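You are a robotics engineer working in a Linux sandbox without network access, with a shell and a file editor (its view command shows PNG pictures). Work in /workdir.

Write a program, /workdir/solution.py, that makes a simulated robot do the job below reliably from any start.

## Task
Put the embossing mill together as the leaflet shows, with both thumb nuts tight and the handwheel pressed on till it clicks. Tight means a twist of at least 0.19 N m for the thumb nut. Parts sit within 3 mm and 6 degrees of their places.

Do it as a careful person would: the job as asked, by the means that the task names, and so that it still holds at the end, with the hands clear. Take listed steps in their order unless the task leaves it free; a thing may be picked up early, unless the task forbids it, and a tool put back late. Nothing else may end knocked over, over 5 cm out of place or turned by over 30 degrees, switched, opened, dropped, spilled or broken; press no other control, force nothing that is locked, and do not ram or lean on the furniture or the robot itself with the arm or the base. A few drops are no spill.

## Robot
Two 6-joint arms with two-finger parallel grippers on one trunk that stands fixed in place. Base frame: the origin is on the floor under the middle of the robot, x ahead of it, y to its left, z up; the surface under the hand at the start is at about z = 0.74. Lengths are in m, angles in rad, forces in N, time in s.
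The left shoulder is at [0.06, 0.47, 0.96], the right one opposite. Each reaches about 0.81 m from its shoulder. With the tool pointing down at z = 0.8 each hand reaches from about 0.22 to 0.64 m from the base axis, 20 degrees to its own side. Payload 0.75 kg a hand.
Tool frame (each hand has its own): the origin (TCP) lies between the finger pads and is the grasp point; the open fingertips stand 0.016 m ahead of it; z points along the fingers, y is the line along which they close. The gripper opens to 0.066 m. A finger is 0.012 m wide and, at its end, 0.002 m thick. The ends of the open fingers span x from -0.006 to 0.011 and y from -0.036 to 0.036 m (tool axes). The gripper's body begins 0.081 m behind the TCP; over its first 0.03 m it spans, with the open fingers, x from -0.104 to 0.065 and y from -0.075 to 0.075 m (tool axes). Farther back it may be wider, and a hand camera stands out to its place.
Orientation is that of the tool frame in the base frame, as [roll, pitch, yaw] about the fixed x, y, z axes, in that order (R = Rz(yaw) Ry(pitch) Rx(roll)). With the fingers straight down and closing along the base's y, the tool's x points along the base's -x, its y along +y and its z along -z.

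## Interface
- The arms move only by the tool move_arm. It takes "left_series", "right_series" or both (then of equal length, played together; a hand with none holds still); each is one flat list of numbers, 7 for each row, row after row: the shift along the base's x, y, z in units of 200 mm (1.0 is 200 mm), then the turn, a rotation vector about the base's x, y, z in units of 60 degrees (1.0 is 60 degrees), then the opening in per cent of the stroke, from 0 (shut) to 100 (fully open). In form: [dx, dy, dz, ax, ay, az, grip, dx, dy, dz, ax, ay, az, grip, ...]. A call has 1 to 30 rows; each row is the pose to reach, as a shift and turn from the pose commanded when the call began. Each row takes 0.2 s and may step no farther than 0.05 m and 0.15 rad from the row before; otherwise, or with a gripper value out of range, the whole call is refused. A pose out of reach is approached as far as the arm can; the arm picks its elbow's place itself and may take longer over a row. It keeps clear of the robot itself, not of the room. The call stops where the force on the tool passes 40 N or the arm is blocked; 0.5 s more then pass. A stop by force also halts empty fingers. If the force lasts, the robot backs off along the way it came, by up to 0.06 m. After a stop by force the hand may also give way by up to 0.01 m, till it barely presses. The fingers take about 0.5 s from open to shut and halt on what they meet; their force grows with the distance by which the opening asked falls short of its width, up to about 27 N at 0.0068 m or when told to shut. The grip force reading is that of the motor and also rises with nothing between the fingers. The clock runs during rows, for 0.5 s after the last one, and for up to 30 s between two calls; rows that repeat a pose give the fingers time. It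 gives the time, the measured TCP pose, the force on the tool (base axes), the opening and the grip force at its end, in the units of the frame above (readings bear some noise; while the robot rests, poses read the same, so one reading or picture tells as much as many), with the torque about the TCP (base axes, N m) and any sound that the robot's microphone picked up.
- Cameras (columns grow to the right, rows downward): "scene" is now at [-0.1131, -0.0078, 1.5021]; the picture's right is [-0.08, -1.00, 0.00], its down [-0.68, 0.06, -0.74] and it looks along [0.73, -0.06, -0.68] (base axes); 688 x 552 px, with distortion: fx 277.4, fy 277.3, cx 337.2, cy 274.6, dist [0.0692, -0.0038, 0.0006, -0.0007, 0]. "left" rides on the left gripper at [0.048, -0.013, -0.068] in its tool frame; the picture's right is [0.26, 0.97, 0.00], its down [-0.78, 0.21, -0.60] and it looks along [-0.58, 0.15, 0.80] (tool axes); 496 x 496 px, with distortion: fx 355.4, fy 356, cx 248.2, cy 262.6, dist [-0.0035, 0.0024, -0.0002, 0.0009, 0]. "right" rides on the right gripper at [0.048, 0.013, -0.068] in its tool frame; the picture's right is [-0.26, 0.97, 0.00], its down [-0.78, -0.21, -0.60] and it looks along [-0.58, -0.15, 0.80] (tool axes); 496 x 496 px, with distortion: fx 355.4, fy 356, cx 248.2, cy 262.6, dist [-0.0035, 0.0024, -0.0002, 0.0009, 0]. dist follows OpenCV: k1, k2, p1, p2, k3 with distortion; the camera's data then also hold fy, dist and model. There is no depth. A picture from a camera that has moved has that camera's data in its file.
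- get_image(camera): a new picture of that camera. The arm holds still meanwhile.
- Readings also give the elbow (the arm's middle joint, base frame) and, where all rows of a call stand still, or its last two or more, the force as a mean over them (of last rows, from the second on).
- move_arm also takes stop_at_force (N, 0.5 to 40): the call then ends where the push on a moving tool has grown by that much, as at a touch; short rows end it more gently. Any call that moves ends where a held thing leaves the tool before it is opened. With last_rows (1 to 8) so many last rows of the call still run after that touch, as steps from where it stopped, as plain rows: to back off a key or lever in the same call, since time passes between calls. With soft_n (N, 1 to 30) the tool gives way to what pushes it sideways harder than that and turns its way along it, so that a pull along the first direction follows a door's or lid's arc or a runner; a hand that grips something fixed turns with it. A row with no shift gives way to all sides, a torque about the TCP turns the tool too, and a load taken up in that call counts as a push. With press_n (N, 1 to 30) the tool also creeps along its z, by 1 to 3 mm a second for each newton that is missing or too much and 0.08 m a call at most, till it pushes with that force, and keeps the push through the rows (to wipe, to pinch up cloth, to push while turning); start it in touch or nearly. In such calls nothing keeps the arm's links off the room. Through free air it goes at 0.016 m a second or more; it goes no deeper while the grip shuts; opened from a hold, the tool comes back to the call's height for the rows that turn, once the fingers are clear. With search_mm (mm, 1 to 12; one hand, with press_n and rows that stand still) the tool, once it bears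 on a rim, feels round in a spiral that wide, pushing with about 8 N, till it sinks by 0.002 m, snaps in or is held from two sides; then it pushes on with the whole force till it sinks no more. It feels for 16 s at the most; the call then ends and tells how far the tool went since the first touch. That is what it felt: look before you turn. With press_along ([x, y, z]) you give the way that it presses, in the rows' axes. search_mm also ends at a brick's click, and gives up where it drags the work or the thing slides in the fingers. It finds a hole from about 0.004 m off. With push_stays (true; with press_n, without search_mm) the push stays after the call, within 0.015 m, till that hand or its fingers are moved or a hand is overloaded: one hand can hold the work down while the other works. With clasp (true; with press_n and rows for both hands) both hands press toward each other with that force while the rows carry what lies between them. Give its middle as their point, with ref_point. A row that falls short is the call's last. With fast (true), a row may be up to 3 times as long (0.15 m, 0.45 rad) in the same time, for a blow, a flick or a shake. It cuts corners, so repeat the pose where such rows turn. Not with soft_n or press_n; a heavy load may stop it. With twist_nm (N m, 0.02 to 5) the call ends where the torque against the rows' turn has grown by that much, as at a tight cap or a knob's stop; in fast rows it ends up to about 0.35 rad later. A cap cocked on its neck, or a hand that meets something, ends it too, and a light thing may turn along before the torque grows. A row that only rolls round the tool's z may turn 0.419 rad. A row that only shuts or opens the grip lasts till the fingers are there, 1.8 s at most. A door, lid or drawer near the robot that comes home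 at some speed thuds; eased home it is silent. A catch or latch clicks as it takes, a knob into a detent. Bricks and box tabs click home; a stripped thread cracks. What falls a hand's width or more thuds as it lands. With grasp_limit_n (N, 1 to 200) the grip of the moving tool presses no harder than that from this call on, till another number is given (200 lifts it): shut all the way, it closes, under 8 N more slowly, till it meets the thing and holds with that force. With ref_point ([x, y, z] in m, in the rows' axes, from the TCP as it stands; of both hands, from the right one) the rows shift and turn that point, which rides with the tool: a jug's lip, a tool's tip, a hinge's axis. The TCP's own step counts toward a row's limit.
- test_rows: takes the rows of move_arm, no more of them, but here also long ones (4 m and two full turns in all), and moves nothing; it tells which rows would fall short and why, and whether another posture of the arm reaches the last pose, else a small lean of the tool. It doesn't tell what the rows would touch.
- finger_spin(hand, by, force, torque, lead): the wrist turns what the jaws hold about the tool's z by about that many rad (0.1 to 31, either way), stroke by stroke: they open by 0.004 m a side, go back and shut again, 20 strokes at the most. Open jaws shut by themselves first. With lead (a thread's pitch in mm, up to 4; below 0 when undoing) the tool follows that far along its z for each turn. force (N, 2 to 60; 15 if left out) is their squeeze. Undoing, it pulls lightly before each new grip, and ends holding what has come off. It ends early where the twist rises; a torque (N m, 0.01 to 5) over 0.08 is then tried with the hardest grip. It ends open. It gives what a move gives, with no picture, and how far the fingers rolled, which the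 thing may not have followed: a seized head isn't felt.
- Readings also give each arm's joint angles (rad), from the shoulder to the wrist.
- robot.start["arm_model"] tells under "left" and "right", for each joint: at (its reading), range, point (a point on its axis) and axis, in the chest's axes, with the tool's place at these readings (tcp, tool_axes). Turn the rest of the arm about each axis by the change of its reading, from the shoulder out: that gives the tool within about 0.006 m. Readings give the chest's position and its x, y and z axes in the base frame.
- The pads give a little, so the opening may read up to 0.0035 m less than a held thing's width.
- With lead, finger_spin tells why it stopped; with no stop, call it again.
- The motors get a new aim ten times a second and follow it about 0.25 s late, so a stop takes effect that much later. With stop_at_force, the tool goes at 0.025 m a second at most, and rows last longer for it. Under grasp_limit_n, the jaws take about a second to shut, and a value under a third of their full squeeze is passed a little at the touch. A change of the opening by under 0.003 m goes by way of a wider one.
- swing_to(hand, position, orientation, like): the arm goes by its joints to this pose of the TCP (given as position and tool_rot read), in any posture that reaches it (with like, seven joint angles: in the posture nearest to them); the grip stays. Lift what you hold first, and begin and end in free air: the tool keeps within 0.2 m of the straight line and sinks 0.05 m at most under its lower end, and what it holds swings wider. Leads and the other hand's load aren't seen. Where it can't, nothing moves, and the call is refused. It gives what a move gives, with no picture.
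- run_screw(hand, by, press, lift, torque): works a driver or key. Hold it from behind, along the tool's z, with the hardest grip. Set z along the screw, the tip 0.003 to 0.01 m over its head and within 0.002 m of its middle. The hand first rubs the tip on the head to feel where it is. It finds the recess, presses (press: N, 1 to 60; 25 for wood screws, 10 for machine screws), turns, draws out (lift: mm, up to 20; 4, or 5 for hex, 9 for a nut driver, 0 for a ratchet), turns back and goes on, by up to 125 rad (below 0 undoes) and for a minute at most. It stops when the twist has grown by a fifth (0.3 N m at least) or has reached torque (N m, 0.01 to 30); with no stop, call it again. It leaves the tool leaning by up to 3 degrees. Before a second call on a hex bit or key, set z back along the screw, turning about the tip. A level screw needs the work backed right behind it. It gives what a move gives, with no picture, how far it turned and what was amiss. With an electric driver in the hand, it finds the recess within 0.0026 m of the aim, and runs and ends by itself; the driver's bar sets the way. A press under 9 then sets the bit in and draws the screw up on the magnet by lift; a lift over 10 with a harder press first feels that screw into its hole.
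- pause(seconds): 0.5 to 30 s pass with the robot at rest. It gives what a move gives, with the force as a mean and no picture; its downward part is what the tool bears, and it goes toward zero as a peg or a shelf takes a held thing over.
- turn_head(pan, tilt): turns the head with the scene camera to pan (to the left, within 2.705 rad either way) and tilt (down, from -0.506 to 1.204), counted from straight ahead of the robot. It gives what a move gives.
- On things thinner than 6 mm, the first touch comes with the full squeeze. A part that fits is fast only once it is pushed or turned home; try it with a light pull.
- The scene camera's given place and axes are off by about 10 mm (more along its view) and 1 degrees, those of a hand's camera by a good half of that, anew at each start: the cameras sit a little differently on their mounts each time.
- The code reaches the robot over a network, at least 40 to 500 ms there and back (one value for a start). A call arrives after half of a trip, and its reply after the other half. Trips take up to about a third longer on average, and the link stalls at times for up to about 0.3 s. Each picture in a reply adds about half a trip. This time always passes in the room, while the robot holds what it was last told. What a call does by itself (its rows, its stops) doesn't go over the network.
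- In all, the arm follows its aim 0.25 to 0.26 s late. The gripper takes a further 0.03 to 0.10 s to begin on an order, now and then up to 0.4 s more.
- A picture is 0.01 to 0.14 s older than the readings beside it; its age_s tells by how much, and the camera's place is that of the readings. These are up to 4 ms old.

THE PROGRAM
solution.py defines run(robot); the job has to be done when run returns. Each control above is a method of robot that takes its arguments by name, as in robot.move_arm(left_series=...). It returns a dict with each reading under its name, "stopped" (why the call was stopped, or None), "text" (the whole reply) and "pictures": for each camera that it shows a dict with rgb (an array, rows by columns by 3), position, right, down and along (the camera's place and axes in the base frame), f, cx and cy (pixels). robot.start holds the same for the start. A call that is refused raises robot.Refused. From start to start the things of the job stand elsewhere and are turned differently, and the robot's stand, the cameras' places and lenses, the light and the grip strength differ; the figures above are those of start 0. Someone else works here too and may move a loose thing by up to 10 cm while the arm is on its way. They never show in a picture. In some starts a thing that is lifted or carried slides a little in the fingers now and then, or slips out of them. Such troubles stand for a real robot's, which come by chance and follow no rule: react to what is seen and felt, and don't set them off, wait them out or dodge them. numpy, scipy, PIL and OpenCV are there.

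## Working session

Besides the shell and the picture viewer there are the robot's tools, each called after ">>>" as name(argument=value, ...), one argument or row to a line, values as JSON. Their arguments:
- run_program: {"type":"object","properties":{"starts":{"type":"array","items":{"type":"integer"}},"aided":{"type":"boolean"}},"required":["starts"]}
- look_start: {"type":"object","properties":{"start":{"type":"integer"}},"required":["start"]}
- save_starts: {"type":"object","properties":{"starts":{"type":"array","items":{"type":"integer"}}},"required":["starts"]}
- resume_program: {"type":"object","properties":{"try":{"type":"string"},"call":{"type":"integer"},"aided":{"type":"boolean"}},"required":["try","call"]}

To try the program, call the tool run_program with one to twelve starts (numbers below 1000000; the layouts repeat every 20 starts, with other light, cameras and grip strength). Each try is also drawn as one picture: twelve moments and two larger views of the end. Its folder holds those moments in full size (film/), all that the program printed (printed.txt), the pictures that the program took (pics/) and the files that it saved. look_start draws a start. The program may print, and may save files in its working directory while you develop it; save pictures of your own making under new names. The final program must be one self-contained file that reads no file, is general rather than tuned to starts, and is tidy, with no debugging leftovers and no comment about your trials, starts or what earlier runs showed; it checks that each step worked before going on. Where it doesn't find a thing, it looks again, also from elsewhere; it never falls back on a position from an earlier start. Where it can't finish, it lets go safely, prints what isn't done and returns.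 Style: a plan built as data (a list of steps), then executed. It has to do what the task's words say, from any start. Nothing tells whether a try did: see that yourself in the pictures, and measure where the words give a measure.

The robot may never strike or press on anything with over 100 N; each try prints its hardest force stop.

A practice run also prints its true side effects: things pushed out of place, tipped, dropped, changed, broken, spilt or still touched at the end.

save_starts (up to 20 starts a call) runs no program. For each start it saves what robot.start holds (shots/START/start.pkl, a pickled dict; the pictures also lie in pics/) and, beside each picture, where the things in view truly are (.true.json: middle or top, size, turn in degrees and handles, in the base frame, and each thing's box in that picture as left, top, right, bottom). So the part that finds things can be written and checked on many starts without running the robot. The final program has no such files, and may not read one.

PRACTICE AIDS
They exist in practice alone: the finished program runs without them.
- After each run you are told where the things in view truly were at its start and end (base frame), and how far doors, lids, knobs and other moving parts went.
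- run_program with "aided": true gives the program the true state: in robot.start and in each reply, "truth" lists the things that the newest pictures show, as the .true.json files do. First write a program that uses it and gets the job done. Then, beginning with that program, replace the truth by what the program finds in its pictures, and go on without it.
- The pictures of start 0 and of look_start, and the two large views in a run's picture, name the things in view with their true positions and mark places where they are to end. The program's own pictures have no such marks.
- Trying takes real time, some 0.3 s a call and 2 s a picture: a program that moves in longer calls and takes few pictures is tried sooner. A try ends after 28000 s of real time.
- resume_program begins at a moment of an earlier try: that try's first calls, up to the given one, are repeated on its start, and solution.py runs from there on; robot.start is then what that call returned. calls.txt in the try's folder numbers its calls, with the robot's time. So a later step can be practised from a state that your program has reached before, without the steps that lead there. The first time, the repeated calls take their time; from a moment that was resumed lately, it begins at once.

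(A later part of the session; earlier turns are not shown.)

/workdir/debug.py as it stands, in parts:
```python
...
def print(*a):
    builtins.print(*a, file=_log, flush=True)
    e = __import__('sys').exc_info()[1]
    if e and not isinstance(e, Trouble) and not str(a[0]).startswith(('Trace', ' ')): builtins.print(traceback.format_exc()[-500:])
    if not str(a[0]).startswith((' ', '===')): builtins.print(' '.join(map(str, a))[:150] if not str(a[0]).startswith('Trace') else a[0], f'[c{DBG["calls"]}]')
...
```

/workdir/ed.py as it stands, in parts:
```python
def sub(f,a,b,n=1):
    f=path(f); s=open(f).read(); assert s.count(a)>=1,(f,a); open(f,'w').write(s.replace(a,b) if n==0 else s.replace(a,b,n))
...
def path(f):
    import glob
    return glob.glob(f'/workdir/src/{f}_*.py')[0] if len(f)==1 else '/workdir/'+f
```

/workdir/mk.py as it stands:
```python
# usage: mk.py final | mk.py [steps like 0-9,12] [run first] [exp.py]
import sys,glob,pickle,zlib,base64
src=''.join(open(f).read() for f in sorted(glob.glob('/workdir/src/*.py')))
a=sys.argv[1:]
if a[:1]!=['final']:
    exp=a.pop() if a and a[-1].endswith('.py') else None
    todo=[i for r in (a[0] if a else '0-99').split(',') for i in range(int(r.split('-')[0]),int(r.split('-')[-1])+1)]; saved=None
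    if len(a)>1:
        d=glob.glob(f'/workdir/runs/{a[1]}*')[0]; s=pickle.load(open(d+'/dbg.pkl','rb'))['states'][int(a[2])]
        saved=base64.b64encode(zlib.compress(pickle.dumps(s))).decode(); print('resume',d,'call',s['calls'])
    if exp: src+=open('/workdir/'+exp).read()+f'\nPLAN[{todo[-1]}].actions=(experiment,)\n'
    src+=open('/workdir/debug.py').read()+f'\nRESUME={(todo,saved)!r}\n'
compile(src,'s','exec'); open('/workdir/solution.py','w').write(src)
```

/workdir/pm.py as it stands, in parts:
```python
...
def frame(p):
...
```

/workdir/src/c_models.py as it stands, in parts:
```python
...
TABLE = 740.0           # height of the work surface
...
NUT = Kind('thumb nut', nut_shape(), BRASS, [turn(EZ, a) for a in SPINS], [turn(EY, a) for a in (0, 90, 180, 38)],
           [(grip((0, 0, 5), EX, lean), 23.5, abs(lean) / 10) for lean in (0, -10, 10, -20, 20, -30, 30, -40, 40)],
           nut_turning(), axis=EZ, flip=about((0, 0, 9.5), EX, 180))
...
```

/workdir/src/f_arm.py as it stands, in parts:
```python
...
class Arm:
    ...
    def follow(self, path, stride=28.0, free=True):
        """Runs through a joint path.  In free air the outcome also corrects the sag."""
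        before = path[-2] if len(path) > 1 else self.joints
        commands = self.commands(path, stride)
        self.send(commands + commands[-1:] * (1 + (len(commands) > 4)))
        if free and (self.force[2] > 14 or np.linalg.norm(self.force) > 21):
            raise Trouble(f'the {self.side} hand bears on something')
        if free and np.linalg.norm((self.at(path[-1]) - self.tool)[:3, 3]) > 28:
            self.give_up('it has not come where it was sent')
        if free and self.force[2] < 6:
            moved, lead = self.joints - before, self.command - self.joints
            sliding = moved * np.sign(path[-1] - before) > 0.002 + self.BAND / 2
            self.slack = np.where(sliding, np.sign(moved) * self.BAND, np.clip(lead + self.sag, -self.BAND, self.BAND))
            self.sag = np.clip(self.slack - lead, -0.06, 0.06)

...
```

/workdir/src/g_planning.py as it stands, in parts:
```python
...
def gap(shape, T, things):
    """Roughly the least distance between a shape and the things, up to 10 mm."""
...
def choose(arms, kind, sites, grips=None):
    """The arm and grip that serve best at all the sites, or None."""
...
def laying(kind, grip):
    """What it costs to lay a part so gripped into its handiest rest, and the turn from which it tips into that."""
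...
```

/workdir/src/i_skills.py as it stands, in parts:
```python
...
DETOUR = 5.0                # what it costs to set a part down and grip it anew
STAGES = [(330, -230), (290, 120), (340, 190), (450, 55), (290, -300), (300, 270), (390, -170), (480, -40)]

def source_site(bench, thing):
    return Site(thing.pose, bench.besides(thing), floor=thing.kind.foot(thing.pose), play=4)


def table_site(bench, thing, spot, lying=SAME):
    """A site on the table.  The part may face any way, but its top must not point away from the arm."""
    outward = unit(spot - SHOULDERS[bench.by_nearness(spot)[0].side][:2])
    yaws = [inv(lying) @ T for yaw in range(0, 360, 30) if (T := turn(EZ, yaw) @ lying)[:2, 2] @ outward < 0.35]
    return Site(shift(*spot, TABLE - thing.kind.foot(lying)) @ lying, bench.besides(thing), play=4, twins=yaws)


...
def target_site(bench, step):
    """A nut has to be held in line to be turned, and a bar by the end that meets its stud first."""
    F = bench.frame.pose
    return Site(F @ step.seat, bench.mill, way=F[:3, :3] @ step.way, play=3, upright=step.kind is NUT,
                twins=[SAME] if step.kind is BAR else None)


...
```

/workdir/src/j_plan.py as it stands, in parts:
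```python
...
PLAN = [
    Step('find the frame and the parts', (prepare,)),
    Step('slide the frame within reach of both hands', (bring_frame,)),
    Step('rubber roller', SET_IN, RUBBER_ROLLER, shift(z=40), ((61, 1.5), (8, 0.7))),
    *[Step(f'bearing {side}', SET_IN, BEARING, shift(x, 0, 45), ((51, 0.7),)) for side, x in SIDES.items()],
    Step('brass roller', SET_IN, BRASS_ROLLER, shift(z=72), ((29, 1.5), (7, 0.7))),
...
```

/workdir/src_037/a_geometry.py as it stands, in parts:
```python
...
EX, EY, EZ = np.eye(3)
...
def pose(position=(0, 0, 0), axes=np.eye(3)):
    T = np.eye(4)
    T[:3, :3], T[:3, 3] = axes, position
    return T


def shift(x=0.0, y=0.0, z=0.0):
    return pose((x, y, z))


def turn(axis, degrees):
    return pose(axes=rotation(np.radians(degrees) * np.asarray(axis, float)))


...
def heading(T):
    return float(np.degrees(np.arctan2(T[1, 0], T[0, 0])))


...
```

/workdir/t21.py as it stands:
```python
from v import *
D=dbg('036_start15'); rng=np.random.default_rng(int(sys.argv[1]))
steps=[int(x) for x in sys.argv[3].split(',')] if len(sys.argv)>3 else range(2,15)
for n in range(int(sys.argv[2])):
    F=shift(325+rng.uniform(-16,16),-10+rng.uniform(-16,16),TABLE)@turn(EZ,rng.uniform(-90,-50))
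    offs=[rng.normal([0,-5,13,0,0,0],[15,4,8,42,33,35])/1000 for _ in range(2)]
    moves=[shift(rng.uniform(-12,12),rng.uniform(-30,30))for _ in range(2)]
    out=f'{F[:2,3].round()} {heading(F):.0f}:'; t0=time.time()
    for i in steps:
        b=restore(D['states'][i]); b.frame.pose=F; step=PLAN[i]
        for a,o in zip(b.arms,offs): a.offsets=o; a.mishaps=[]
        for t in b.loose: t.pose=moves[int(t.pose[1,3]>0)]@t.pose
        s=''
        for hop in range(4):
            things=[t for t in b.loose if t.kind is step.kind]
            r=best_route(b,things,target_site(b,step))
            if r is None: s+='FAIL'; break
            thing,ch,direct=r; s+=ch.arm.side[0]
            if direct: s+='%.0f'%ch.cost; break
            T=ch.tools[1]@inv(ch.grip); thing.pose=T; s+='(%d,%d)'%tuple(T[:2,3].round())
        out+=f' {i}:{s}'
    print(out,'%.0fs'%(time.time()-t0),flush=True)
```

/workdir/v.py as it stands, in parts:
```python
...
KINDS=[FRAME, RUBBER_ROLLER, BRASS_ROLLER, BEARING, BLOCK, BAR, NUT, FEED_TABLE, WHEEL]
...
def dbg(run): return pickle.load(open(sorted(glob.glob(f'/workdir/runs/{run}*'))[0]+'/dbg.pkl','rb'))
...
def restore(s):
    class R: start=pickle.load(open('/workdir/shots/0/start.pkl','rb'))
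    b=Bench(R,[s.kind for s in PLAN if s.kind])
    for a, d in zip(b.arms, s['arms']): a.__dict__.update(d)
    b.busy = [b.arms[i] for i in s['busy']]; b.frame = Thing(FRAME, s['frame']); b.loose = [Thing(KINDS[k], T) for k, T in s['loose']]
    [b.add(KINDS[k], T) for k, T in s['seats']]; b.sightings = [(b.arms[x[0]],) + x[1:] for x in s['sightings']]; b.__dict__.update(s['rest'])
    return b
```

```bash
cd /workdir; cat > t28.py <<'E'
from v import *
D=dbg('036_start15'); rng=np.random.default_rng(0)
b=restore(D['states'][10]); step=PLAN[10]
b.frame.pose=shift(337,3,TABLE)@turn(EZ,-53)
thing=[t for t in b.loose if t.kind is NUT][0]; kind=NUT
target=target_site(b,step); source=source_site(b,thing)
print('direct',[choose([a],NUT,[target]) is not None for a in b.arms])
grips=[g for g in (*kind.grips,*kind.turning) if choose(b.arms,kind,[source],[g])]
print(len(grips))
for x in range(500,270,-25):
    row=''
    for y in range(200,-101,-25):
        spot=(x,y); site=table_site(b,thing,spot)
        if not all(gap(kind.shape,site.pose@yaw,site.things)>=10 for yaw in site.twins[::2]): row+='   ## '; continue
        on=choose(b.arms,kind,[site,target])
        if not on: row+='    . '; continue
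        cs=[]
        for g in grips:
            c,lying=laying(kind,g[0])
            if ch:=choose(b.arms,kind,[source,table_site(b,thing,spot,lying)],[g]): cs.append(ch.cost+c+on.cost)
        row+='%6.1f'%min(cs) if cs else '    - '
    print(x,row,flush=True)
print('   ',''.join('%6d'%y for y in range(200,-101,-25)))
E
timeout 550 python3 t28.py; for r in runs/036* runs/037* runs/038*; do grep -h -i "frame" $r/log.txt | head -0; done; cat debug.py
```

```text
direct [False, True]
11
500     -    ##    ##    ##    ##     -     .     .     .     .     .     .     . 
475     -    ##    ##    ##    ##   11.2    -     .     .     .     .     .     . 
450     -     -     -     -   15.3   9.9  10.3   ##    ##    ##     .     .     . 
425     -     -     -     -     -   10.6   ##    ##    ##    ##    ##     .     . 
400     -     -     -     -     -    ##    ##    ##    ##    ##    ##     .     . 
375     -     -     -    ##    ##    ##    ##    ##    ##    ##    ##    ##     . 
350     -     -     -    ##    ##    ##    ##    ##    ##    ##    ##    ##    ## 
325     -     -     -     -    ##    ##    ##    ##    ##    ##    ##    ##    ## 
300     -     -     -     -     -    ##    ##    ##    ##    ##    ##    ##    ## 
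275     -     -   11.0    -     .    ##    ##    ##    ##    ##    ##    ##     . 
       200   175   150   125   100    75    50    25     0   -25   -50   -75  -100


# ======== development appendix
import pickle, time, traceback, base64, zlib
np.set_printoptions(precision=2, suppress=True, linewidth=200)
KINDS = [FRAME, RUBBER_ROLLER, BRASS_ROLLER, BEARING, BLOCK, BAR, NUT, FEED_TABLE, WHEEL]
DBG = dict(log=[], calls=0, pics=[], fits=[], states={}, t0=time.time())
import builtins
_log = open('log.txt', 'w')
def print(*a):
    builtins.print(*a, file=_log, flush=True)
    e = __import__('sys').exc_info()[1]
    if e and not isinstance(e, Trouble) and not str(a[0]).startswith(('Trace', ' ')): builtins.print(traceback.format_exc()[-500:])
    if not str(a[0]).startswith((' ', '===')): builtins.print(' '.join(map(str, a))[:150] if not str(a[0]).startswith('Trace') else a[0], f'[c{DBG["calls"]}]')
def _name(shape): return next((k.name for k in KINDS if k.shape is shape), 'fingers' if FINGER in shape.stuff else 'mill frame')
def _deg(t): return t * np.r_[1, 1, 1, [57.3] * 3]
class Spy:
    def __init__(s, r): s._r = r; s.start = r.start; s.Refused = r.Refused
    def __getattr__(s, name):
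        def f(**kw):
            out = getattr(s._r, name)(**kw); DBG['calls'] += 1
            extra = [l for l in out['text'].split('\n') if not l.startswith(('t:', 'left_', 'right_', 'chest', 'head', 'left j', 'right j'))]
            extra = [l for l in extra if not l.startswith('stop')]
            if name != 'get_image' and (extra or out.get('stopped')): print('   reply', name, extra, out.get('stopped'))
            return out
        return f
_picture = Arm.picture
def picture(self):
    p = _picture(self); p.number = len(DBG['pics'])
    DBG['pics'].append(dict(side=self.side, camera=p.camera, tool=self.tool, width=self.width, white=self.white, call=DBG['calls'], joints=self.joints,
        data=dict(f=p.focal[0], fy=p.focal[1], cx=p.centre[0], cy=p.centre[1], dist=p.dist), png=cv2.imencode('.png', p.rgb)[1]))
    print(f'  P{p.number} {self.side} call {DBG["calls"]} tool {self.tool[:3,3]} w {self.width:.1f}')
    return p
Arm.picture = picture
_fit = fit
def fit(picture, shape, prior, cov, others=(), keep=5):
    f = _fit(picture, shape, prior, cov, others, keep)
    DBG['fits'].append(dict(pic=picture.number, name=_name(shape), prior=prior, cov=cov, others=[(_name(s), T) for s, T in others], pose=f.pose, score=f.score))
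    if traceback.extract_stack()[-2].name not in ('find', 'right_way_round', 'fit_all'):
        print(f'    fit {_name(shape)} {f.score:.2f} e{f.evidence:.0f} d{_deg(difference(f.pose, prior))} sd{_deg(np.sqrt(np.diag(f.cov)))}')
    return f
_follow = Arm.follow
def follow(self, path, stride=28.0, free=True):
    _follow(self, path, stride, free)
    print(f'      mv{"" if free else " contact"} {self.side[0]} c{DBG["calls"]} err {_deg(difference(self.tool, self.at(path[-1])))} F {self.reply[self.side + "_contact_force"]} w {self.width:.1f}')
Arm.follow = follow
def wrap(cls, name, after):
    old = getattr(cls, name)
    def f(self, *a, **k):
        r = old(self, *a, **k); after(self, *a); return r
    setattr(cls, name, f)
wrap(Insertion, 'look', lambda s: print(f'   => along {s.offset:.2f} ({s.misfit[0].max():.1f}) aside {s.misfit[1]:.2f} off {_deg(difference(inv(s.frame) @ s.arm.tool @ s.arm.hold, s.seat))}'))
wrap(Arm, 'answered', lambda s, *a: DBG['log'].append((DBG['calls'], s.side, s.joints, s.command, s.reply[s.side + '_contact_force'], s.reply[s.side + '_wrist_torque'], s.held and s.held.kind.name)))
wrap(Arm, 'push', lambda s, v: print(f'      push {v} c{DBG["calls"]} tool {s.tool[:3,3]} F {s.reply[s.side + "_contact_force"]}'))
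wrap(Insertion, 'push', lambda s, *a: print(f'      push    at {(inv(s.frame @ s.step.seat) @ s.arm.tool @ s.arm.hold)[:3,3]}'))
_feel = Insertion.feel_in
def feel_in(s, *a):
    c = DBG['calls']; r = _feel(s, *a); print(f'   feel_in {a} {r} in {DBG["calls"] - c} steps, F {s.arm.force}'); return r
Insertion.feel_in = feel_in
wrap(Bench, 'adjust', lambda s: print('   offsets', s.arms[0].offsets * 1000, s.arms[1].offsets * 1000, s.stands[-1]))
_survey, _examine = Bench.survey, Bench.examine
def survey(s, kinds, *a):
    c = DBG['calls']; _survey(s, kinds, *a)
    if DBG['calls'] > c: print('   loose', DBG['calls'] - c, 'calls', [(t.kind.name, *np.round(t.middle).astype(int).tolist(), round(heading(t.pose))) for t in s.loose if t.kind in kinds])
def examine(s, t, *a):
    r = _examine(s, t, *a); print(f'   examine {t.kind.name} {r} at {t.middle} up {t.pose[2, :3]}'); return r
Bench.survey, Bench.examine = survey, examine
_fit_all = fit_all
def fit_all(*a):
    f = _fit_all(*a); print(f'   fit_all {f.score:.2f}'); return f
wrap(Bench, 'calibrate_camera', lambda s, arm: print('   mount', _deg(difference(arm.mount, MOUNTS[arm.side])), arm.white))
wrap(Arm, 'shut', lambda s, *a: print('   shut', s.width, s.reply[s.side + '_grasp_force']))
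wrap(Arm, 'roll', lambda s, *a: print(f'      roll c{DBG["calls"]} q6 {s.joints[5]:.3f} twist {s.twist:.2f} F {s.reply[s.side + "_contact_force"]} w {s.width:.1f} t {s.reply["t"]}'))
_inspect = Insertion.inspect
def inspect(s):
    r = _inspect(s); print(f'   inspect {s.left_at:.1f} ({r:.1f}) score {DBG["fits"][-1]["score"]:.2f} frame {s.frame[:2,3]} {heading(s.frame):.1f}'); return r
Insertion.inspect = inspect
_pick = pick
def pick(bench, thing, choice):
    print(f' pick {thing.kind.name} at {thing.middle} by {choice.arm.side} cost {choice.cost:.1f} grip {choice.grip[:3,3]} leans {[round(angle(T[:3,2],-EZ)) for T in choice.tools]}')
    return _pick(bench, thing, choice)
def _state(b):
    arms = [{k: v for k, v in a.__dict__.items() if k not in ('robot', 'reply', 'held', 'force')} for a in b.arms]
    rest = {k: v for k, v in b.__dict__.items() if k not in ('robot', 'arms', 'busy', 'frame', 'loose', 'seats', 'sightings', 'built', 'insertion', 'due')}
    return dict(arms=arms, busy=[b.arms.index(a) for a in b.busy], frame=b.frame and b.frame.pose, loose=[(KINDS.index(t.kind), t.pose) for t in b.loose],
                seats=[(KINDS.index(k), T) for k, T in b.seats], sightings=[(b.arms.index(s[0]),) + s[1:] for s in b.sightings], rest=rest)
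_run, _init = run, Bench.__init__
def run(robot):
    todo, saved = RESUME
    def init(b, r, parts):
        _init(b, r, parts)
        if saved:
            s = pickle.loads(zlib.decompress(base64.b64decode(saved))); DBG['calls'] = s['calls']
            for a, d in zip(b.arms, s['arms']): a.__dict__.update(d)
            b.busy = [b.arms[i] for i in s['busy']]; b.frame = Thing(FRAME, s['frame']); b.loose = [Thing(KINDS[k], T) for k, T in s['loose']]
            [b.add(KINDS[k], T) for k, T in s['seats']]; b.sightings = [(b.arms[x[0]],) + x[1:] for x in s['sightings']]; b.__dict__.update(s['rest'])
    Bench.__init__ = init
    globals()['ATTEMPTS'] = ATTEMPTS if len(todo) > 6 else 2
    old = carry_out
    def wrapped_step(b, step):
        i = next(k for k, s in enumerate(PLAN) if s is step)
        if i not in DBG['states']: DBG['states'][i] = pickle.loads(pickle.dumps(dict(_state(b), calls=DBG['calls'])))
        if i not in todo: return True
        print(f'=== step {i} {step.title}: call {DBG["calls"]}, t {b.arms[0].reply["t"]}, {time.time() - DBG["t0"]:.0f} s real, {time.process_time():.0f} s cpu')
        ok = old(b, step)
        if ok: DBG['states'][i + 1] = pickle.loads(pickle.dumps(dict(_state(b), calls=DBG['calls'])))
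        return ok
    globals()['carry_out'] = wrapped_step
    try:
        _run(Spy(robot))
    except Exception:
        print('Trace' + traceback.format_exc()[-900:])
    pickle.dump(DBG, open('dbg.pkl', 'wb'))
    print(f'END {DBG["calls"]} calls, {len(DBG["pics"])} pictures, {time.time() - DBG["t0"]:.0f} s real, {time.process_time():.0f} s cpu')
```

```bash
cd /workdir; cat > t29.py <<'E'
from v import *
import glob,os
for r in sorted(glob.glob('runs/03[4-8]*')):
    try: D=dbg(os.path.basename(r))
    except Exception as e: continue
    if 10 in D['states']:
        s=D['states'][10]; F=s['frame']
        print(os.path.basename(r),F[:2,3].round(),round(heading(F)),[(KINDS[k].name[:5],*T[:2,3].round().astype(int).tolist()) for k,T in s['loose']])
E
python3 t29.py; cat v.py
```

```text
034_start0 [332. -14.] -58 []
034_start1 [315. -26.] -75 []
034_start2 [324. -13.] -63 []
034_start3 [318. -10.] -50 []
034_start4 [321. -15.] -67 [('clamp', 569, -236)]
034_start5 [323. -13.] -62 []
034_start6 [331. -15.] -59 []
034_start7 [321. -17.] -69 [('rubbe', 665, 202)]
035_start0 [319.  -9.] -49 [('thumb', 666, -301), ('thumb', 666, -239), ('handw', 618, -376), ('feed ', 511, 114), ('feed ', 511, 222)]
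035_start1 [318. -24.] -73 [('thumb', 674, -227), ('thumb', 674, -289), ('handw', 627, -366), ('feed ', 510, 150), ('feed ', 510, 259)]
035_start2 [323. -17.] -63 [('thumb', 669, -300), ('thumb', 669, -238), ('feed ', 509, 142), ('handw', 620, -378), ('feed ', 509, 252)]
035_start3 [315.  -5.] -50 [('thumb', 679, -300), ('thumb', 681, -238), ('handw', 630, -376), ('feed ', 517, 138), ('feed ', 519, 247)]
036_start14 [327. -11.] -79 [('thumb', 664, -297), ('thumb', 665, -235), ('handw', 618, -373), ('feed ', 507, 149), ('feed ', 504, 258)]
036_start15 [328. -13.] -64 [('thumb', 664, -298), ('thumb', 665, -236), ('handw', 615, -373), ('feed ', 505, 142), ('feed ', 507, 252)]
036_start16 [318. -18.] -70 [('thumb', 676, -290), ('thumb', 676, -228), ('handw', 627, -367), ('feed ', 510, 149), ('feed ', 510, 257)]
036_start17 [326. -15.] -63 [('thumb', 666, -296), ('thumb', 665, -234), ('handw', 620, -373), ('feed ', 504, 143), ('feed ', 506, 252)]
036_start18 [318. -15.] -66 [('thumb', 679, -293), ('thumb', 677, -231), ('handw', 631, -369), ('feed ', 514, 148), ('feed ', 512, 255)]
036_start19 [324. -13.] -65 [('thumb', 667, -299), ('thumb', 668, -237), ('handw', 619, -375), ('feed ', 509, 143), ('feed ', 510, 251)]
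036_start20 [333. -16.] -58 [('thumb', 664, -301), ('thumb', 665, -239), ('handw', 616, -376), ('feed ', 509, 113), ('feed ', 510, 222)]
036_start21 [317. -25.] -75 [('thumb', 677, -288), ('thumb', 678, -225), ('handw', 630, -365), ('feed ', 508, 261), ('feed ', 509, 152)]
037_start22 [322. -17.] -63 [('thumb', 666, -302), ('thumb', 667, -240), ('handw', 618, -377), ('feed ', 510, 249), ('feed ', 510, 138)]
037_start24 [321. -14.] -66 [('thumb', 673, -302), ('thumb', 673, -239), ('handw', 625, -377), ('feed ', 517, 181), ('feed ', 522, 290)]
037_start25 [323. -20.] -59 [('thumb', 664, -298), ('thumb', 663, -235), ('handw', 616, -373), ('feed ', 504, 142), ('feed ', 507, 251)]
037_start26 [316.  -9.] -52 [('thumb', 674, -290), ('thumb', 674, -228), ('handw', 626, -393), ('feed ', 508, 147), ('feed ', 506, 256)]
037_start27 [320. -20.] -68 [('thumb', 661, -233), ('thumb', 659, -295), ('handw', 612, -371), ('feed ', 499, 144), ('feed ', 500, 253)]
037_start28 [322. -21.] -67 [('thumb', 660, -308), ('thumb', 662, -246), ('handw', 611, -383), ('feed ', 515, 258), ('feed ', 513, 148)]
037_start34 [323. -17.] -58 [('thumb', 664, -297), ('thumb', 665, -234), ('handw', 618, -373), ('feed ', 506, 148), ('feed ', 503, 259)]
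038_start12 [324. -18.] -62 [('thumb', 671, -295), ('thumb', 671, -232), ('handw', 622, -370), ('feed ', 513, 249), ('feed ', 512, 139)]
038_start26 [315.  -8.] -53 [('thumb', 674, -290), ('thumb', 673, -228), ('handw', 627, -367), ('feed ', 508, 148), ('feed ', 506, 256)]
038_start3 [333. -18.] -59 [('thumb', 681, -300), ('thumb', 682, -237), ('handw', 631, -376), ('feed ', 518, 137), ('feed ', 520, 246)]
038_start9 [332. -12.] -64 [('thumb', 670, -294), ('thumb', 670, -231), ('handw', 622, -369), ('feed ', 514, 288), ('feed ', 516, 179)]
# viewer: python3 v.py RUN pic[:half] ...   (draws last fits of each kind)
from dev import *
KINDS=[FRAME, RUBBER_ROLLER, BRASS_ROLLER, BEARING, BLOCK, BAR, NUT, FEED_TABLE, WHEEL]
BY={k.name:k for k in KINDS}
def dbg(run): return pickle.load(open(sorted(glob.glob(f'/workdir/runs/{run}*'))[0]+'/dbg.pkl','rb'))
def pic(D,n):
    p=D['pics'][n]; data=dict(p['data'],rgb=cv2.imdecode(p['png'],1))
    P=Picture(data,p['camera'],[(finger_shape(round(p['width'],1),0.8),p['tool'])],p['white']); P.number=n
    return P
def draw(D,n,half=248,size=496,c=None,dots=True):
    P=pic(D,n); pts=[]; txt=f'P{n}'
    best={}
    for f in D['fits']:
        if f['pic']==n and f['name'] in BY and f['score']>best.get(f['name'],dict(score=-1))['score']: best[f['name']]=f
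    for name,f in best.items():
        e=Edges(P,BY[name].shape,f['pose'],[(BY[k].shape,T) for k,T in f['others'] if k in BY])
        if len(e.points) and dots: pts.append((P.project(apply(f['pose'],e.points)),(0,255,255) if name==FRAME.name else (255,0,255)))
        txt+=f' {name.split()[-1]} {f["score"]:.2f}'
    if c is None and half<248: c=P.project(apply(D['pics'][n]['tool'],(3,0,20)))
    return zoom(P.rgb,c,half,size,0.7,pts,txt)
if __name__=='__main__':
    D=dbg(sys.argv[1]); ims=[]
    for a in sys.argv[2:]:
        dots=not a.endswith('n'); a=a.rstrip('n').split(':')
        ims.append(draw(D,int(a[0]),int(a[1]) if len(a)>1 else 248,496 if len(sys.argv)>4 else 700,dots=dots))
    mont(ims,min(3,len(ims)) if len(ims)!=4 else 2)
def restore(s):
    class R: start=pickle.load(open('/workdir/shots/0/start.pkl','rb'))
    b=Bench(R,[s.kind for s in PLAN if s.kind])
    for a, d in zip(b.arms, s['arms']): a.__dict__.update(d)
    b.busy = [b.arms[i] for i in s['busy']]; b.frame = Thing(FRAME, s['frame']); b.loose = [Thing(KINDS[k], T) for k, T in s['loose']]
    [b.add(KINDS[k], T) for k, T in s['seats']]; b.sightings = [(b.arms[x[0]],) + x[1:] for x in s['sightings']]; b.__dict__.update(s['rest'])
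    return b
```

```bash
cd /workdir; cat ed.py; python3 - <<'E'
from ed import *
sub('i',"STAGES = [(330, -230), (290, 120), (340, 190), (450, 55), (290, -300), (300, 270), (390, -170), (480, -40)]",
"STAGES = [(330, -230), (450, 55), (450, 78), (290, 120), (340, 190), (280, 150), (290, -300), (300, 270), (390, -170),\n          (480, -40)]")
sub('f',"np.clip(self.slack - lead, -0.06, 0.06)","np.clip(self.slack - lead, -0.08, 0.08)")
E
python3 mk.py 0-14; (timeout 500 python3 t21.py 1 36 10 > o1.txt 2>&1 &  timeout 500 python3 t21.py 3 36 10 > o2.txt 2>&1; wait); cat o1.txt o2.txt | awk '{print $(NF-1)}' | sort | uniq -c; grep FAIL o1.txt o2.txt
```

```text
def sub(f,a,b,n=1):
    f=path(f); s=open(f).read(); assert s.count(a)>=1,(f,a); open(f,'w').write(s.replace(a,b) if n==0 else s.replace(a,b,n))
def between(f,a,b,new):
    f=path(f); s=open(f).read(); i=s.index(a); j=s.index(b,i) if b else len(s); open(f,'w').write(s[:i]+new+s[j:])
def path(f):
    import glob
    return glob.glob(f'/workdir/src/{f}_*.py')[0] if len(f)==1 else '/workdir/'+f
      1 10:r(290,120)l1
      1 10:r(330,-230)r1
      2 10:r(330,-230)r2
      8 10:r(330,-230)r3
      5 10:r(330,-230)r4
      1 10:r(330,-230)r5
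     52 10:r(450,55)l1
      2 10:r(450,78)l1
```

>>> run_program(
  starts=[29,30,31,32,33,41,43,54],
)

```text
start 29: the program ran to its end; ended at 1573 s after 983 calls; force stops 0; side effects: none; picture: runs/040_start29/film.png
truly, at the start (base frame, m): mill frame middle [0.589, -0.038, 0.797], turned -91.0 degrees; rubber roller middle [0.677, 0.228, 0.764], turned 179.0 degrees; brass roller middle [0.607, 0.22, 0.764], turned 179.0 degrees; bronze bearing middle [0.495, -0.225, 0.762], turned -90.0 degrees; pressure block middle [0.495, -0.34, 0.76], turned -90.0 degrees; clamp bar middle [0.58, -0.23, 0.758], turned -90.0 degrees; feed table middle [0.511, 0.286, 0.758], turned -91.0 degrees; bronze bearing middle [0.495, -0.282, 0.762], turned -90.0 degrees; pressure block middle [0.495, -0.397, 0.76], turned -90.0 degrees; clamp bar middle [0.58, -0.285, 0.758], turned -90.0 degrees; feed table middle [0.509, 0.176, 0.758], turned -91.0 degrees; thumb nut middle [0.665, -0.232, 0.755], turned 90.0 degrees; thumb nut middle [0.665, -0.294, 0.755], turned 90.0 degrees; handwheel middle [0.619, -0.381, 0.774], turned 0.0 degrees; roller board middle [0.585, 0.23, 0.747], turned -91.0 degrees; bearing board middle [0.58, -0.31, 0.749], turned -90.0 degrees
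truly, at the end (base frame, m): mill frame middle [0.32, -0.013, 0.797], turned -72.0 degrees; rubber roller middle [0.32, -0.013, 0.78], turned 18.0 degrees; brass roller middle [0.323, -0.022, 0.812], turned -161.0 degrees; bronze bearing middle [0.337, -0.065, 0.799], turned 108.0 degrees; pressure block middle [0.303, 0.04, 0.824], turned 108.0 degrees; clamp bar middle [0.337, -0.065, 0.84], turned 108.0 degrees; feed table middle [0.368, 0.003, 0.791], turned -72.0 degrees; bronze bearing middle [0.303, 0.04, 0.799], turned 108.0 degrees; pressure block middle [0.337, -0.065, 0.824], turned 108.0 degrees; clamp bar middle [0.303, 0.04, 0.84], turned 109.0 degrees; feed table middle [0.273, -0.029, 0.791], turned -71.0 degrees; thumb nut middle [0.358, -0.058, 0.852], turned -129.0 degrees; thumb nut middle [0.324, 0.046, 0.852], turned -62.0 degrees; handwheel middle [0.346, -0.088, 0.812], turned -163.0 degrees; bearing board middle [0.578, -0.311, 0.749], turned -90.0 degrees; roller board middle [0.583, 0.231, 0.747], turned -91.0 degrees
The mill is put together. [c983]
END 983 calls, 151 pictures, 1335 s real, 147 s cpu [c983]

start 30: the program ran to its end; ended at 1511 s after 989 calls; force stops 0; side effects: none; picture: runs/040_start30/film.png
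truly, at the start (base frame, m): mill frame middle [0.537, -0.068, 0.797], turned -105.0 degrees; rubber roller middle [0.677, 0.197, 0.764], turned 179.0 degrees; brass roller middle [0.606, 0.188, 0.764], turned 179.0 degrees; bronze bearing middle [0.495, -0.225, 0.762], turned -90.0 degrees; pressure block middle [0.495, -0.34, 0.76], turned -90.0 degrees; clamp bar middle [0.58, -0.23, 0.758], turned -90.0 degrees; feed table middle [0.51, 0.254, 0.758], turned -91.0 degrees; bronze bearing middle [0.495, -0.282, 0.762], turned -90.0 degrees; pressure block middle [0.495, -0.397, 0.76], turned -90.0 degrees; clamp bar middle [0.58, -0.285, 0.758], turned -90.0 degrees; feed table middle [0.509, 0.144, 0.758], turned -91.0 degrees; thumb nut middle [0.665, -0.232, 0.755], turned 90.0 degrees; thumb nut middle [0.665, -0.294, 0.755], turned 90.0 degrees; handwheel middle [0.619, -0.381, 0.774], turned 0.0 degrees; bearing board middle [0.58, -0.31, 0.749], turned -90.0 degrees; roller board middle [0.584, 0.198, 0.747], turned -91.0 degrees
truly, at the end (base frame, m): mill frame middle [0.304, -0.006, 0.797], turned -52.0 degrees; rubber roller middle [0.304, -0.007, 0.78], turned 38.0 degrees; brass roller middle [0.31, -0.014, 0.812], turned -141.0 degrees; bronze bearing middle [0.339, -0.05, 0.799], turned -52.0 degrees; pressure block middle [0.338, -0.049, 0.824], turned -52.0 degrees; clamp bar middle [0.338, -0.05, 0.84], turned 128.0 degrees; feed table middle [0.265, -0.038, 0.791], turned 129.0 degrees; bronze bearing middle [0.27, 0.037, 0.799], turned 128.0 degrees; pressure block middle [0.27, 0.037, 0.824], turned 128.0 degrees; clamp bar middle [0.27, 0.036, 0.84], turned 128.0 degrees; feed table middle [0.344, 0.024, 0.791], turned 128.0 degrees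; thumb nut middle [0.355, -0.036, 0.852], turned -110.0 degrees; thumb nut middle [0.287, 0.05, 0.852], turned -52.0 degrees; handwheel middle [0.354, -0.068, 0.812], turned -141.0 degrees; bearing board middle [0.574, -0.313, 0.749], turned -90.0 degrees; roller board middle [0.583, 0.199, 0.747], turned -91.0 degrees
thumb nut far from the handwheel: the right arm: stopped in row 3 (right hand): the held thing left the tool; the commanded pose is now the measured o [c483]
The mill is put together. [c989]
END 989 calls, 152 pictures, 1359 s real, 169 s cpu [c989]

start 31: the program ran to its end; ended at 1518 s after 1038 calls; force stops 0; side effects: none; picture: runs/040_start31/film.png
truly, at the start (base frame, m): mill frame middle [0.583, -0.081, 0.797], turned -95.0 degrees; rubber roller middle [0.672, 0.2, 0.764], turned 180.0 degrees; brass roller middle [0.602, 0.19, 0.764], turned 180.0 degrees; bronze bearing middle [0.495, -0.225, 0.762], turned -90.0 degrees; pressure block middle [0.495, -0.34, 0.76], turned -90.0 degrees; clamp bar middle [0.58, -0.23, 0.758], turned -90.0 degrees; feed table middle [0.505, 0.255, 0.758], turned -90.0 degrees; bronze bearing middle [0.495, -0.282, 0.762], turned -90.0 degrees; pressure block middle [0.495, -0.397, 0.76], turned -90.0 degrees; clamp bar middle [0.58, -0.285, 0.758], turned -90.0 degrees; feed table middle [0.505, 0.145, 0.758], turned -90.0 degrees; thumb nut middle [0.665, -0.232, 0.755], turned 90.0 degrees; thumb nut middle [0.665, -0.294, 0.755], turned 90.0 degrees; handwheel middle [0.619, -0.381, 0.774], turned 0.0 degrees; roller board middle [0.58, 0.2, 0.747], turned -90.0 degrees
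truly, at the end (base frame, m): mill frame middle [0.317, -0.01, 0.797], turned -51.0 degrees; rubber roller middle [0.318, -0.01, 0.78], turned 39.0 degrees; brass roller middle [0.324, -0.017, 0.812], turned -140.0 degrees; bronze bearing middle [0.282, 0.033, 0.799], turned -51.0 degrees; pressure block middle [0.282, 0.033, 0.824], turned 129.0 degrees; clamp bar middle [0.282, 0.033, 0.84], turned 130.0 degrees; feed table middle [0.356, 0.022, 0.791], turned -51.0 degrees; pressure block middle [0.352, -0.052, 0.824], turned -51.0 degrees; clamp bar middle [0.352, -0.052, 0.84], turned -50.0 degrees; feed table middle [0.278, -0.042, 0.791], turned -50.0 degrees; thumb nut middle [0.369, -0.038, 0.852], turned -30.0 degrees; thumb nut middle [0.299, 0.047, 0.852], turned -30.0 degrees; handwheel middle [0.368, -0.07, 0.812], turned -141.0 degrees; bearing board middle [0.58, -0.31, 0.749], turned -90.0 degrees; roller board middle [0.577, 0.201, 0.747], turned -90.0 degrees
The mill is put together. [c1038]
END 1038 calls, 155 pictures, 1407 s real, 196 s cpu [c1038]

start 32: the program ran to its end; ended at 1553 s after 968 calls; force stops 0; side effects: none; picture: runs/040_start32/film.png
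truly, at the start (base frame, m): mill frame middle [0.557, -0.056, 0.797], turned -88.0 degrees; rubber roller middle [0.675, 0.193, 0.764], turned 179.0 degrees; brass roller middle [0.605, 0.184, 0.764], turned 179.0 degrees; bronze bearing middle [0.495, -0.225, 0.762], turned -90.0 degrees; pressure block middle [0.495, -0.34, 0.76], turned -90.0 degrees; clamp bar middle [0.58, -0.23, 0.758], turned -90.0 degrees; feed table middle [0.509, 0.25, 0.758], turned -91.0 degrees; bronze bearing middle [0.495, -0.282, 0.762], turned -90.0 degrees; pressure block middle [0.495, -0.397, 0.76], turned -90.0 degrees; clamp bar middle [0.58, -0.285, 0.758], turned -90.0 degrees; feed table middle [0.507, 0.141, 0.758], turned -91.0 degrees; thumb nut middle [0.665, -0.232, 0.755], turned 90.0 degrees; thumb nut middle [0.665, -0.294, 0.755], turned 90.0 degrees; handwheel middle [0.619, -0.381, 0.774], turned 0.0 degrees; roller board middle [0.583, 0.194, 0.747], turned -91.0 degrees
truly, at the end (base frame, m): mill frame middle [0.321, -0.019, 0.797], turned -64.0 degrees; rubber roller middle [0.321, -0.019, 0.78], turned 27.0 degrees; brass roller middle [0.324, -0.028, 0.812], turned -154.0 degrees; pressure block middle [0.345, -0.068, 0.824], turned 117.0 degrees; clamp bar middle [0.346, -0.068, 0.84], turned 117.0 degrees; feed table middle [0.366, 0.003, 0.791], turned -64.0 degrees; bronze bearing middle [0.296, 0.031, 0.799], turned 116.0 degrees; pressure block middle [0.296, 0.031, 0.824], turned 116.0 degrees; clamp bar middle [0.296, 0.03, 0.84], turned 117.0 degrees; feed table middle [0.276, -0.041, 0.791], turned -63.0 degrees; thumb nut middle [0.365, -0.058, 0.852], turned 26.0 degrees; thumb nut middle [0.316, 0.04, 0.852], turned -42.0 degrees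; handwheel middle [0.355, -0.09, 0.812], turned -154.0 degrees; bearing board middle [0.576, -0.311, 0.749], turned -90.0 degrees; roller board middle [0.579, 0.196, 0.747], turned -91.0 degrees
The mill is put together. [c968]
END 968 calls, 142 pictures, 1359 s real, 149 s cpu [c968]

start 33: the program ran to its end; ended at 1850 s after 1266 calls; force stops 0; side effects: none; picture: runs/040_start33/film.png
truly, at the start (base frame, m): mill frame middle [0.594, -0.064, 0.797], turned -96.0 degrees; rubber roller middle [0.675, 0.188, 0.764], turned 179.0 degrees; brass roller middle [0.605, 0.178, 0.764], turned 179.0 degrees; bronze bearing middle [0.495, -0.225, 0.762], turned -90.0 degrees; pressure block middle [0.495, -0.34, 0.76], turned -90.0 degrees; clamp bar middle [0.58, -0.23, 0.758], turned -90.0 degrees; feed table middle [0.508, 0.244, 0.758], turned -91.0 degrees; bronze bearing middle [0.495, -0.282, 0.762], turned -90.0 degrees; pressure block middle [0.495, -0.397, 0.76], turned -90.0 degrees; clamp bar middle [0.58, -0.285, 0.758], turned -90.0 degrees; feed table middle [0.507, 0.134, 0.758], turned -91.0 degrees; thumb nut middle [0.665, -0.232, 0.755], turned 90.0 degrees; thumb nut middle [0.665, -0.294, 0.755], turned 90.0 degrees; handwheel middle [0.619, -0.381, 0.774], turned 0.0 degrees; bearing board middle [0.58, -0.31, 0.749], turned -90.0 degrees
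truly, at the end (base frame, m): mill frame middle [0.32, -0.019, 0.797], turned -65.0 degrees; rubber roller middle [0.32, -0.019, 0.78], turned 25.0 degrees; brass roller middle [0.324, -0.028, 0.812], turned -155.0 degrees; bronze bearing middle [0.343, -0.069, 0.799], turned -65.0 degrees; pressure block middle [0.343, -0.069, 0.824], turned 115.0 degrees; clamp bar middle [0.343, -0.069, 0.84], turned 113.0 degrees; feed table middle [0.502, 0.246, 0.758], turned -90.0 degrees; bronze bearing middle [0.297, 0.031, 0.799], turned 115.0 degrees; pressure block middle [0.297, 0.031, 0.824], turned 115.0 degrees; clamp bar middle [0.297, 0.031, 0.84], turned 116.0 degrees; feed table middle [0.501, 0.136, 0.758], turned -90.0 degrees; thumb nut middle [0.317, 0.04, 0.852], turned -38.0 degrees; thumb nut middle [0.364, -0.059, 0.852], turned -130.0 degrees; handwheel middle [0.618, -0.382, 0.774], turned 0.0 degrees; bearing board middle [0.579, -0.31, 0.749], turned -90.0 degrees; roller board middle [0.576, 0.191, 0.747], turned -90.0 degrees
thumb nut far from the handwheel: the right arm: stopped in row 7 (right hand): the held thing left the tool; the commanded pose is now the measured o [c556]
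thumb nut by the handwheel: the right hand bears on something [c813]
thumb nut by the handwheel: the thumb nut goes no farther, -3.9 mm above its bar [c976]
thumb nut by the handwheel: the thumb nut does not come tight [c1066]
thumb nut by the handwheel: the thumb nut does not come tight [c1104]
thumb nut by the handwheel: the thumb nut does not come tight [c1142]
thumb nut by the handwheel: the thumb nut does not come tight [c1180]
thumb nut by the handwheel: the thumb nut does not come tight [c1222]
thumb nut by the handwheel: the thumb nut does not come tight [c1260]
Not done: thumb nut by the handwheel; feed table by the studs; feed table by the dowels; handwheel [c1266]
END 1266 calls, 162 pictures, 1612 s real, 202 s cpu [c1266]

start 41: the program ran to its end; ended at 1586 s after 946 calls; force stops 0; side effects: none; picture: runs/040_start41/film.png
truly, at the start (base frame, m): mill frame middle [0.552, -0.04, 0.797], turned -93.0 degrees; rubber roller middle [0.672, 0.2, 0.764], turned -180.0 degrees; brass roller middle [0.602, 0.19, 0.764], turned -180.0 degrees; bronze bearing middle [0.495, -0.225, 0.762], turned -90.0 degrees; pressure block middle [0.495, -0.34, 0.76], turned -90.0 degrees; clamp bar middle [0.58, -0.23, 0.758], turned -90.0 degrees; feed table middle [0.505, 0.255, 0.758], turned -90.0 degrees; bronze bearing middle [0.495, -0.282, 0.762], turned -90.0 degrees; pressure block middle [0.495, -0.397, 0.76], turned -90.0 degrees; clamp bar middle [0.58, -0.285, 0.758], turned -90.0 degrees; feed table middle [0.505, 0.145, 0.758], turned -90.0 degrees; thumb nut middle [0.665, -0.232, 0.755], turned 90.0 degrees; thumb nut middle [0.665, -0.294, 0.755], turned 90.0 degrees; handwheel middle [0.619, -0.381, 0.774], turned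 0.0 degrees; bearing board middle [0.58, -0.31, 0.749], turned -90.0 degrees; roller board middle [0.58, 0.2, 0.747], turned -90.0 degrees
truly, at the end (base frame, m): mill frame middle [0.313, -0.027, 0.797], turned -73.0 degrees; rubber roller middle [0.313, -0.027, 0.78], turned 17.0 degrees; brass roller middle [0.317, -0.036, 0.812], turned -163.0 degrees; bronze bearing middle [0.297, 0.026, 0.799], turned 107.0 degrees; pressure block middle [0.297, 0.026, 0.824], turned 107.0 degrees; clamp bar middle [0.33, -0.079, 0.84], turned 108.0 degrees; feed table middle [0.265, -0.042, 0.791], turned 108.0 degrees; pressure block middle [0.33, -0.079, 0.824], turned 107.0 degrees; clamp bar middle [0.297, 0.026, 0.84], turned 108.0 degrees; feed table middle [0.361, -0.012, 0.791], turned 107.0 degrees; thumb nut middle [0.35, -0.073, 0.852], turned -151.0 degrees; thumb nut middle [0.318, 0.032, 0.852], turned -57.0 degrees; handwheel middle [0.337, -0.102, 0.812], turned -163.0 degrees; bearing board middle [0.578, -0.31, 0.749], turned -90.0 degrees; roller board middle [0.581, 0.201, 0.747], turned -90.0 degrees
The mill is put together. [c946]
END 946 calls, 140 pictures, 1409 s real, 185 s cpu [c946]

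start 43: the program ran to its end; ended at 1497 s after 1003 calls; force stops 0; side effects: none; picture: runs/040_start43/film.png
truly, at the start (base frame, m): mill frame middle [0.584, -0.071, 0.797], turned -80.0 degrees; rubber roller middle [0.672, 0.2, 0.764], turned 180.0 degrees; brass roller middle [0.602, 0.19, 0.764], turned 180.0 degrees; bronze bearing middle [0.502, -0.224, 0.762], turned -90.0 degrees; pressure block middle [0.502, -0.339, 0.76], turned -90.0 degrees; clamp bar middle [0.587, -0.229, 0.758], turned -90.0 degrees; feed table middle [0.505, 0.255, 0.758], turned -90.0 degrees; bronze bearing middle [0.502, -0.281, 0.762], turned -90.0 degrees; pressure block middle [0.502, -0.396, 0.76], turned -90.0 degrees; clamp bar middle [0.587, -0.284, 0.758], turned -90.0 degrees; feed table middle [0.505, 0.145, 0.758], turned -90.0 degrees; thumb nut middle [0.672, -0.231, 0.755], turned 90.0 degrees; thumb nut middle [0.672, -0.293, 0.755], turned 90.0 degrees; handwheel middle [0.626, -0.38, 0.774], turned 0.0 degrees; roller board middle [0.58, 0.2, 0.747], turned -90.0 degrees
truly, at the end (base frame, m): mill frame middle [0.306, -0.011, 0.797], turned -51.0 degrees; rubber roller middle [0.305, -0.011, 0.78], turned -141.0 degrees; brass roller middle [0.312, -0.018, 0.812], turned -141.0 degrees; bronze bearing middle [0.271, 0.032, 0.799], turned -51.0 degrees; pressure block middle [0.271, 0.032, 0.824], turned -51.0 degrees; clamp bar middle [0.34, -0.053, 0.84], turned 129.0 degrees; feed table middle [0.344, 0.02, 0.791], turned -51.0 degrees; pressure block middle [0.34, -0.054, 0.824], turned -51.0 degrees; clamp bar middle [0.271, 0.032, 0.84], turned 129.0 degrees; feed table middle [0.267, -0.043, 0.791], turned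 -51.0 degrees; thumb nut middle [0.357, -0.04, 0.852], turned -140.0 degrees; thumb nut middle [0.288, 0.046, 0.852], turned -38.0 degrees; handwheel middle [0.356, -0.072, 0.812], turned -141.0 degrees; bearing board middle [0.584, -0.31, 0.749], turned -90.0 degrees; roller board middle [0.578, 0.201, 0.747], turned -90.0 degrees
The mill is put together. [c1003]
END 1003 calls, 151 pictures, 1411 s real, 201 s cpu [c1003]

start 54: the program ran to its end; ended at 2145 s after 1384 calls; force stops 0; side effects: none; picture: runs/040_start54/film.png
truly, at the start (base frame, m): mill frame middle [0.534, -0.063, 0.797], turned -74.0 degrees; rubber roller middle [0.674, 0.211, 0.764], turned -178.0 degrees; brass roller middle [0.604, 0.199, 0.764], turned -178.0 degrees; bronze bearing middle [0.495, -0.225, 0.762], turned -90.0 degrees; pressure block middle [0.495, -0.34, 0.76], turned -90.0 degrees; clamp bar middle [0.58, -0.23, 0.758], turned -90.0 degrees; feed table middle [0.505, 0.26, 0.758], turned -88.0 degrees; bronze bearing middle [0.495, -0.282, 0.762], turned -90.0 degrees; pressure block middle [0.495, -0.397, 0.76], turned -90.0 degrees; clamp bar middle [0.58, -0.285, 0.758], turned -90.0 degrees; feed table middle [0.508, 0.151, 0.758], turned -88.0 degrees; thumb nut middle [0.665, -0.232, 0.755], turned 90.0 degrees; thumb nut middle [0.665, -0.294, 0.755], turned 90.0 degrees; handwheel middle [0.619, -0.381, 0.774], turned 0.0 degrees; bearing board middle [0.58, -0.31, 0.749], turned -90.0 degrees; roller board middle [0.582, 0.208, 0.747], turned -88.0 degrees
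truly, at the end (base frame, m): mill frame middle [0.32, -0.005, 0.797], turned -48.0 degrees; rubber roller middle [0.321, -0.006, 0.78], turned 42.0 degrees; brass roller middle [0.327, -0.013, 0.812], turned -137.0 degrees; pressure block middle [0.283, 0.035, 0.824], turned -48.0 degrees; clamp bar middle [0.357, -0.046, 0.84], turned -48.0 degrees; feed table middle [0.358, 0.028, 0.791], turned -48.0 degrees; bronze bearing middle [0.283, 0.035, 0.799], turned -48.0 degrees; pressure block middle [0.357, -0.046, 0.824], turned -47.0 degrees; clamp bar middle [0.283, 0.036, 0.84], turned -48.0 degrees; feed table middle [0.284, -0.039, 0.791], turned -47.0 degrees; thumb nut middle [0.374, -0.031, 0.852], turned -29.0 degrees; thumb nut middle [0.3, 0.05, 0.852], turned -33.0 degrees; handwheel middle [0.374, -0.064, 0.812], turned -137.0 degrees; bearing board middle [0.578, -0.327, 0.749], turned -89.0 degrees; roller board middle [0.576, 0.209, 0.747], turned -88.0 degrees
clamp bar far from the handwheel: the clamp bar has slid too far in the fingers [c440]
clamp bar far from the handwheel: the right hand bears on something [c462]
clamp bar far from the handwheel: the clamp bar has slid too far in the fingers [c494]
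feed table by the studs: the feed table does not go in [c1151]
feed table by the dowels: the fingers shut to 0.0 mm on the feed table [c1250]
The mill is put together. [c1384]
END 1384 calls, 203 pictures, 1958 s real, 228 s cpu [c1384]
```

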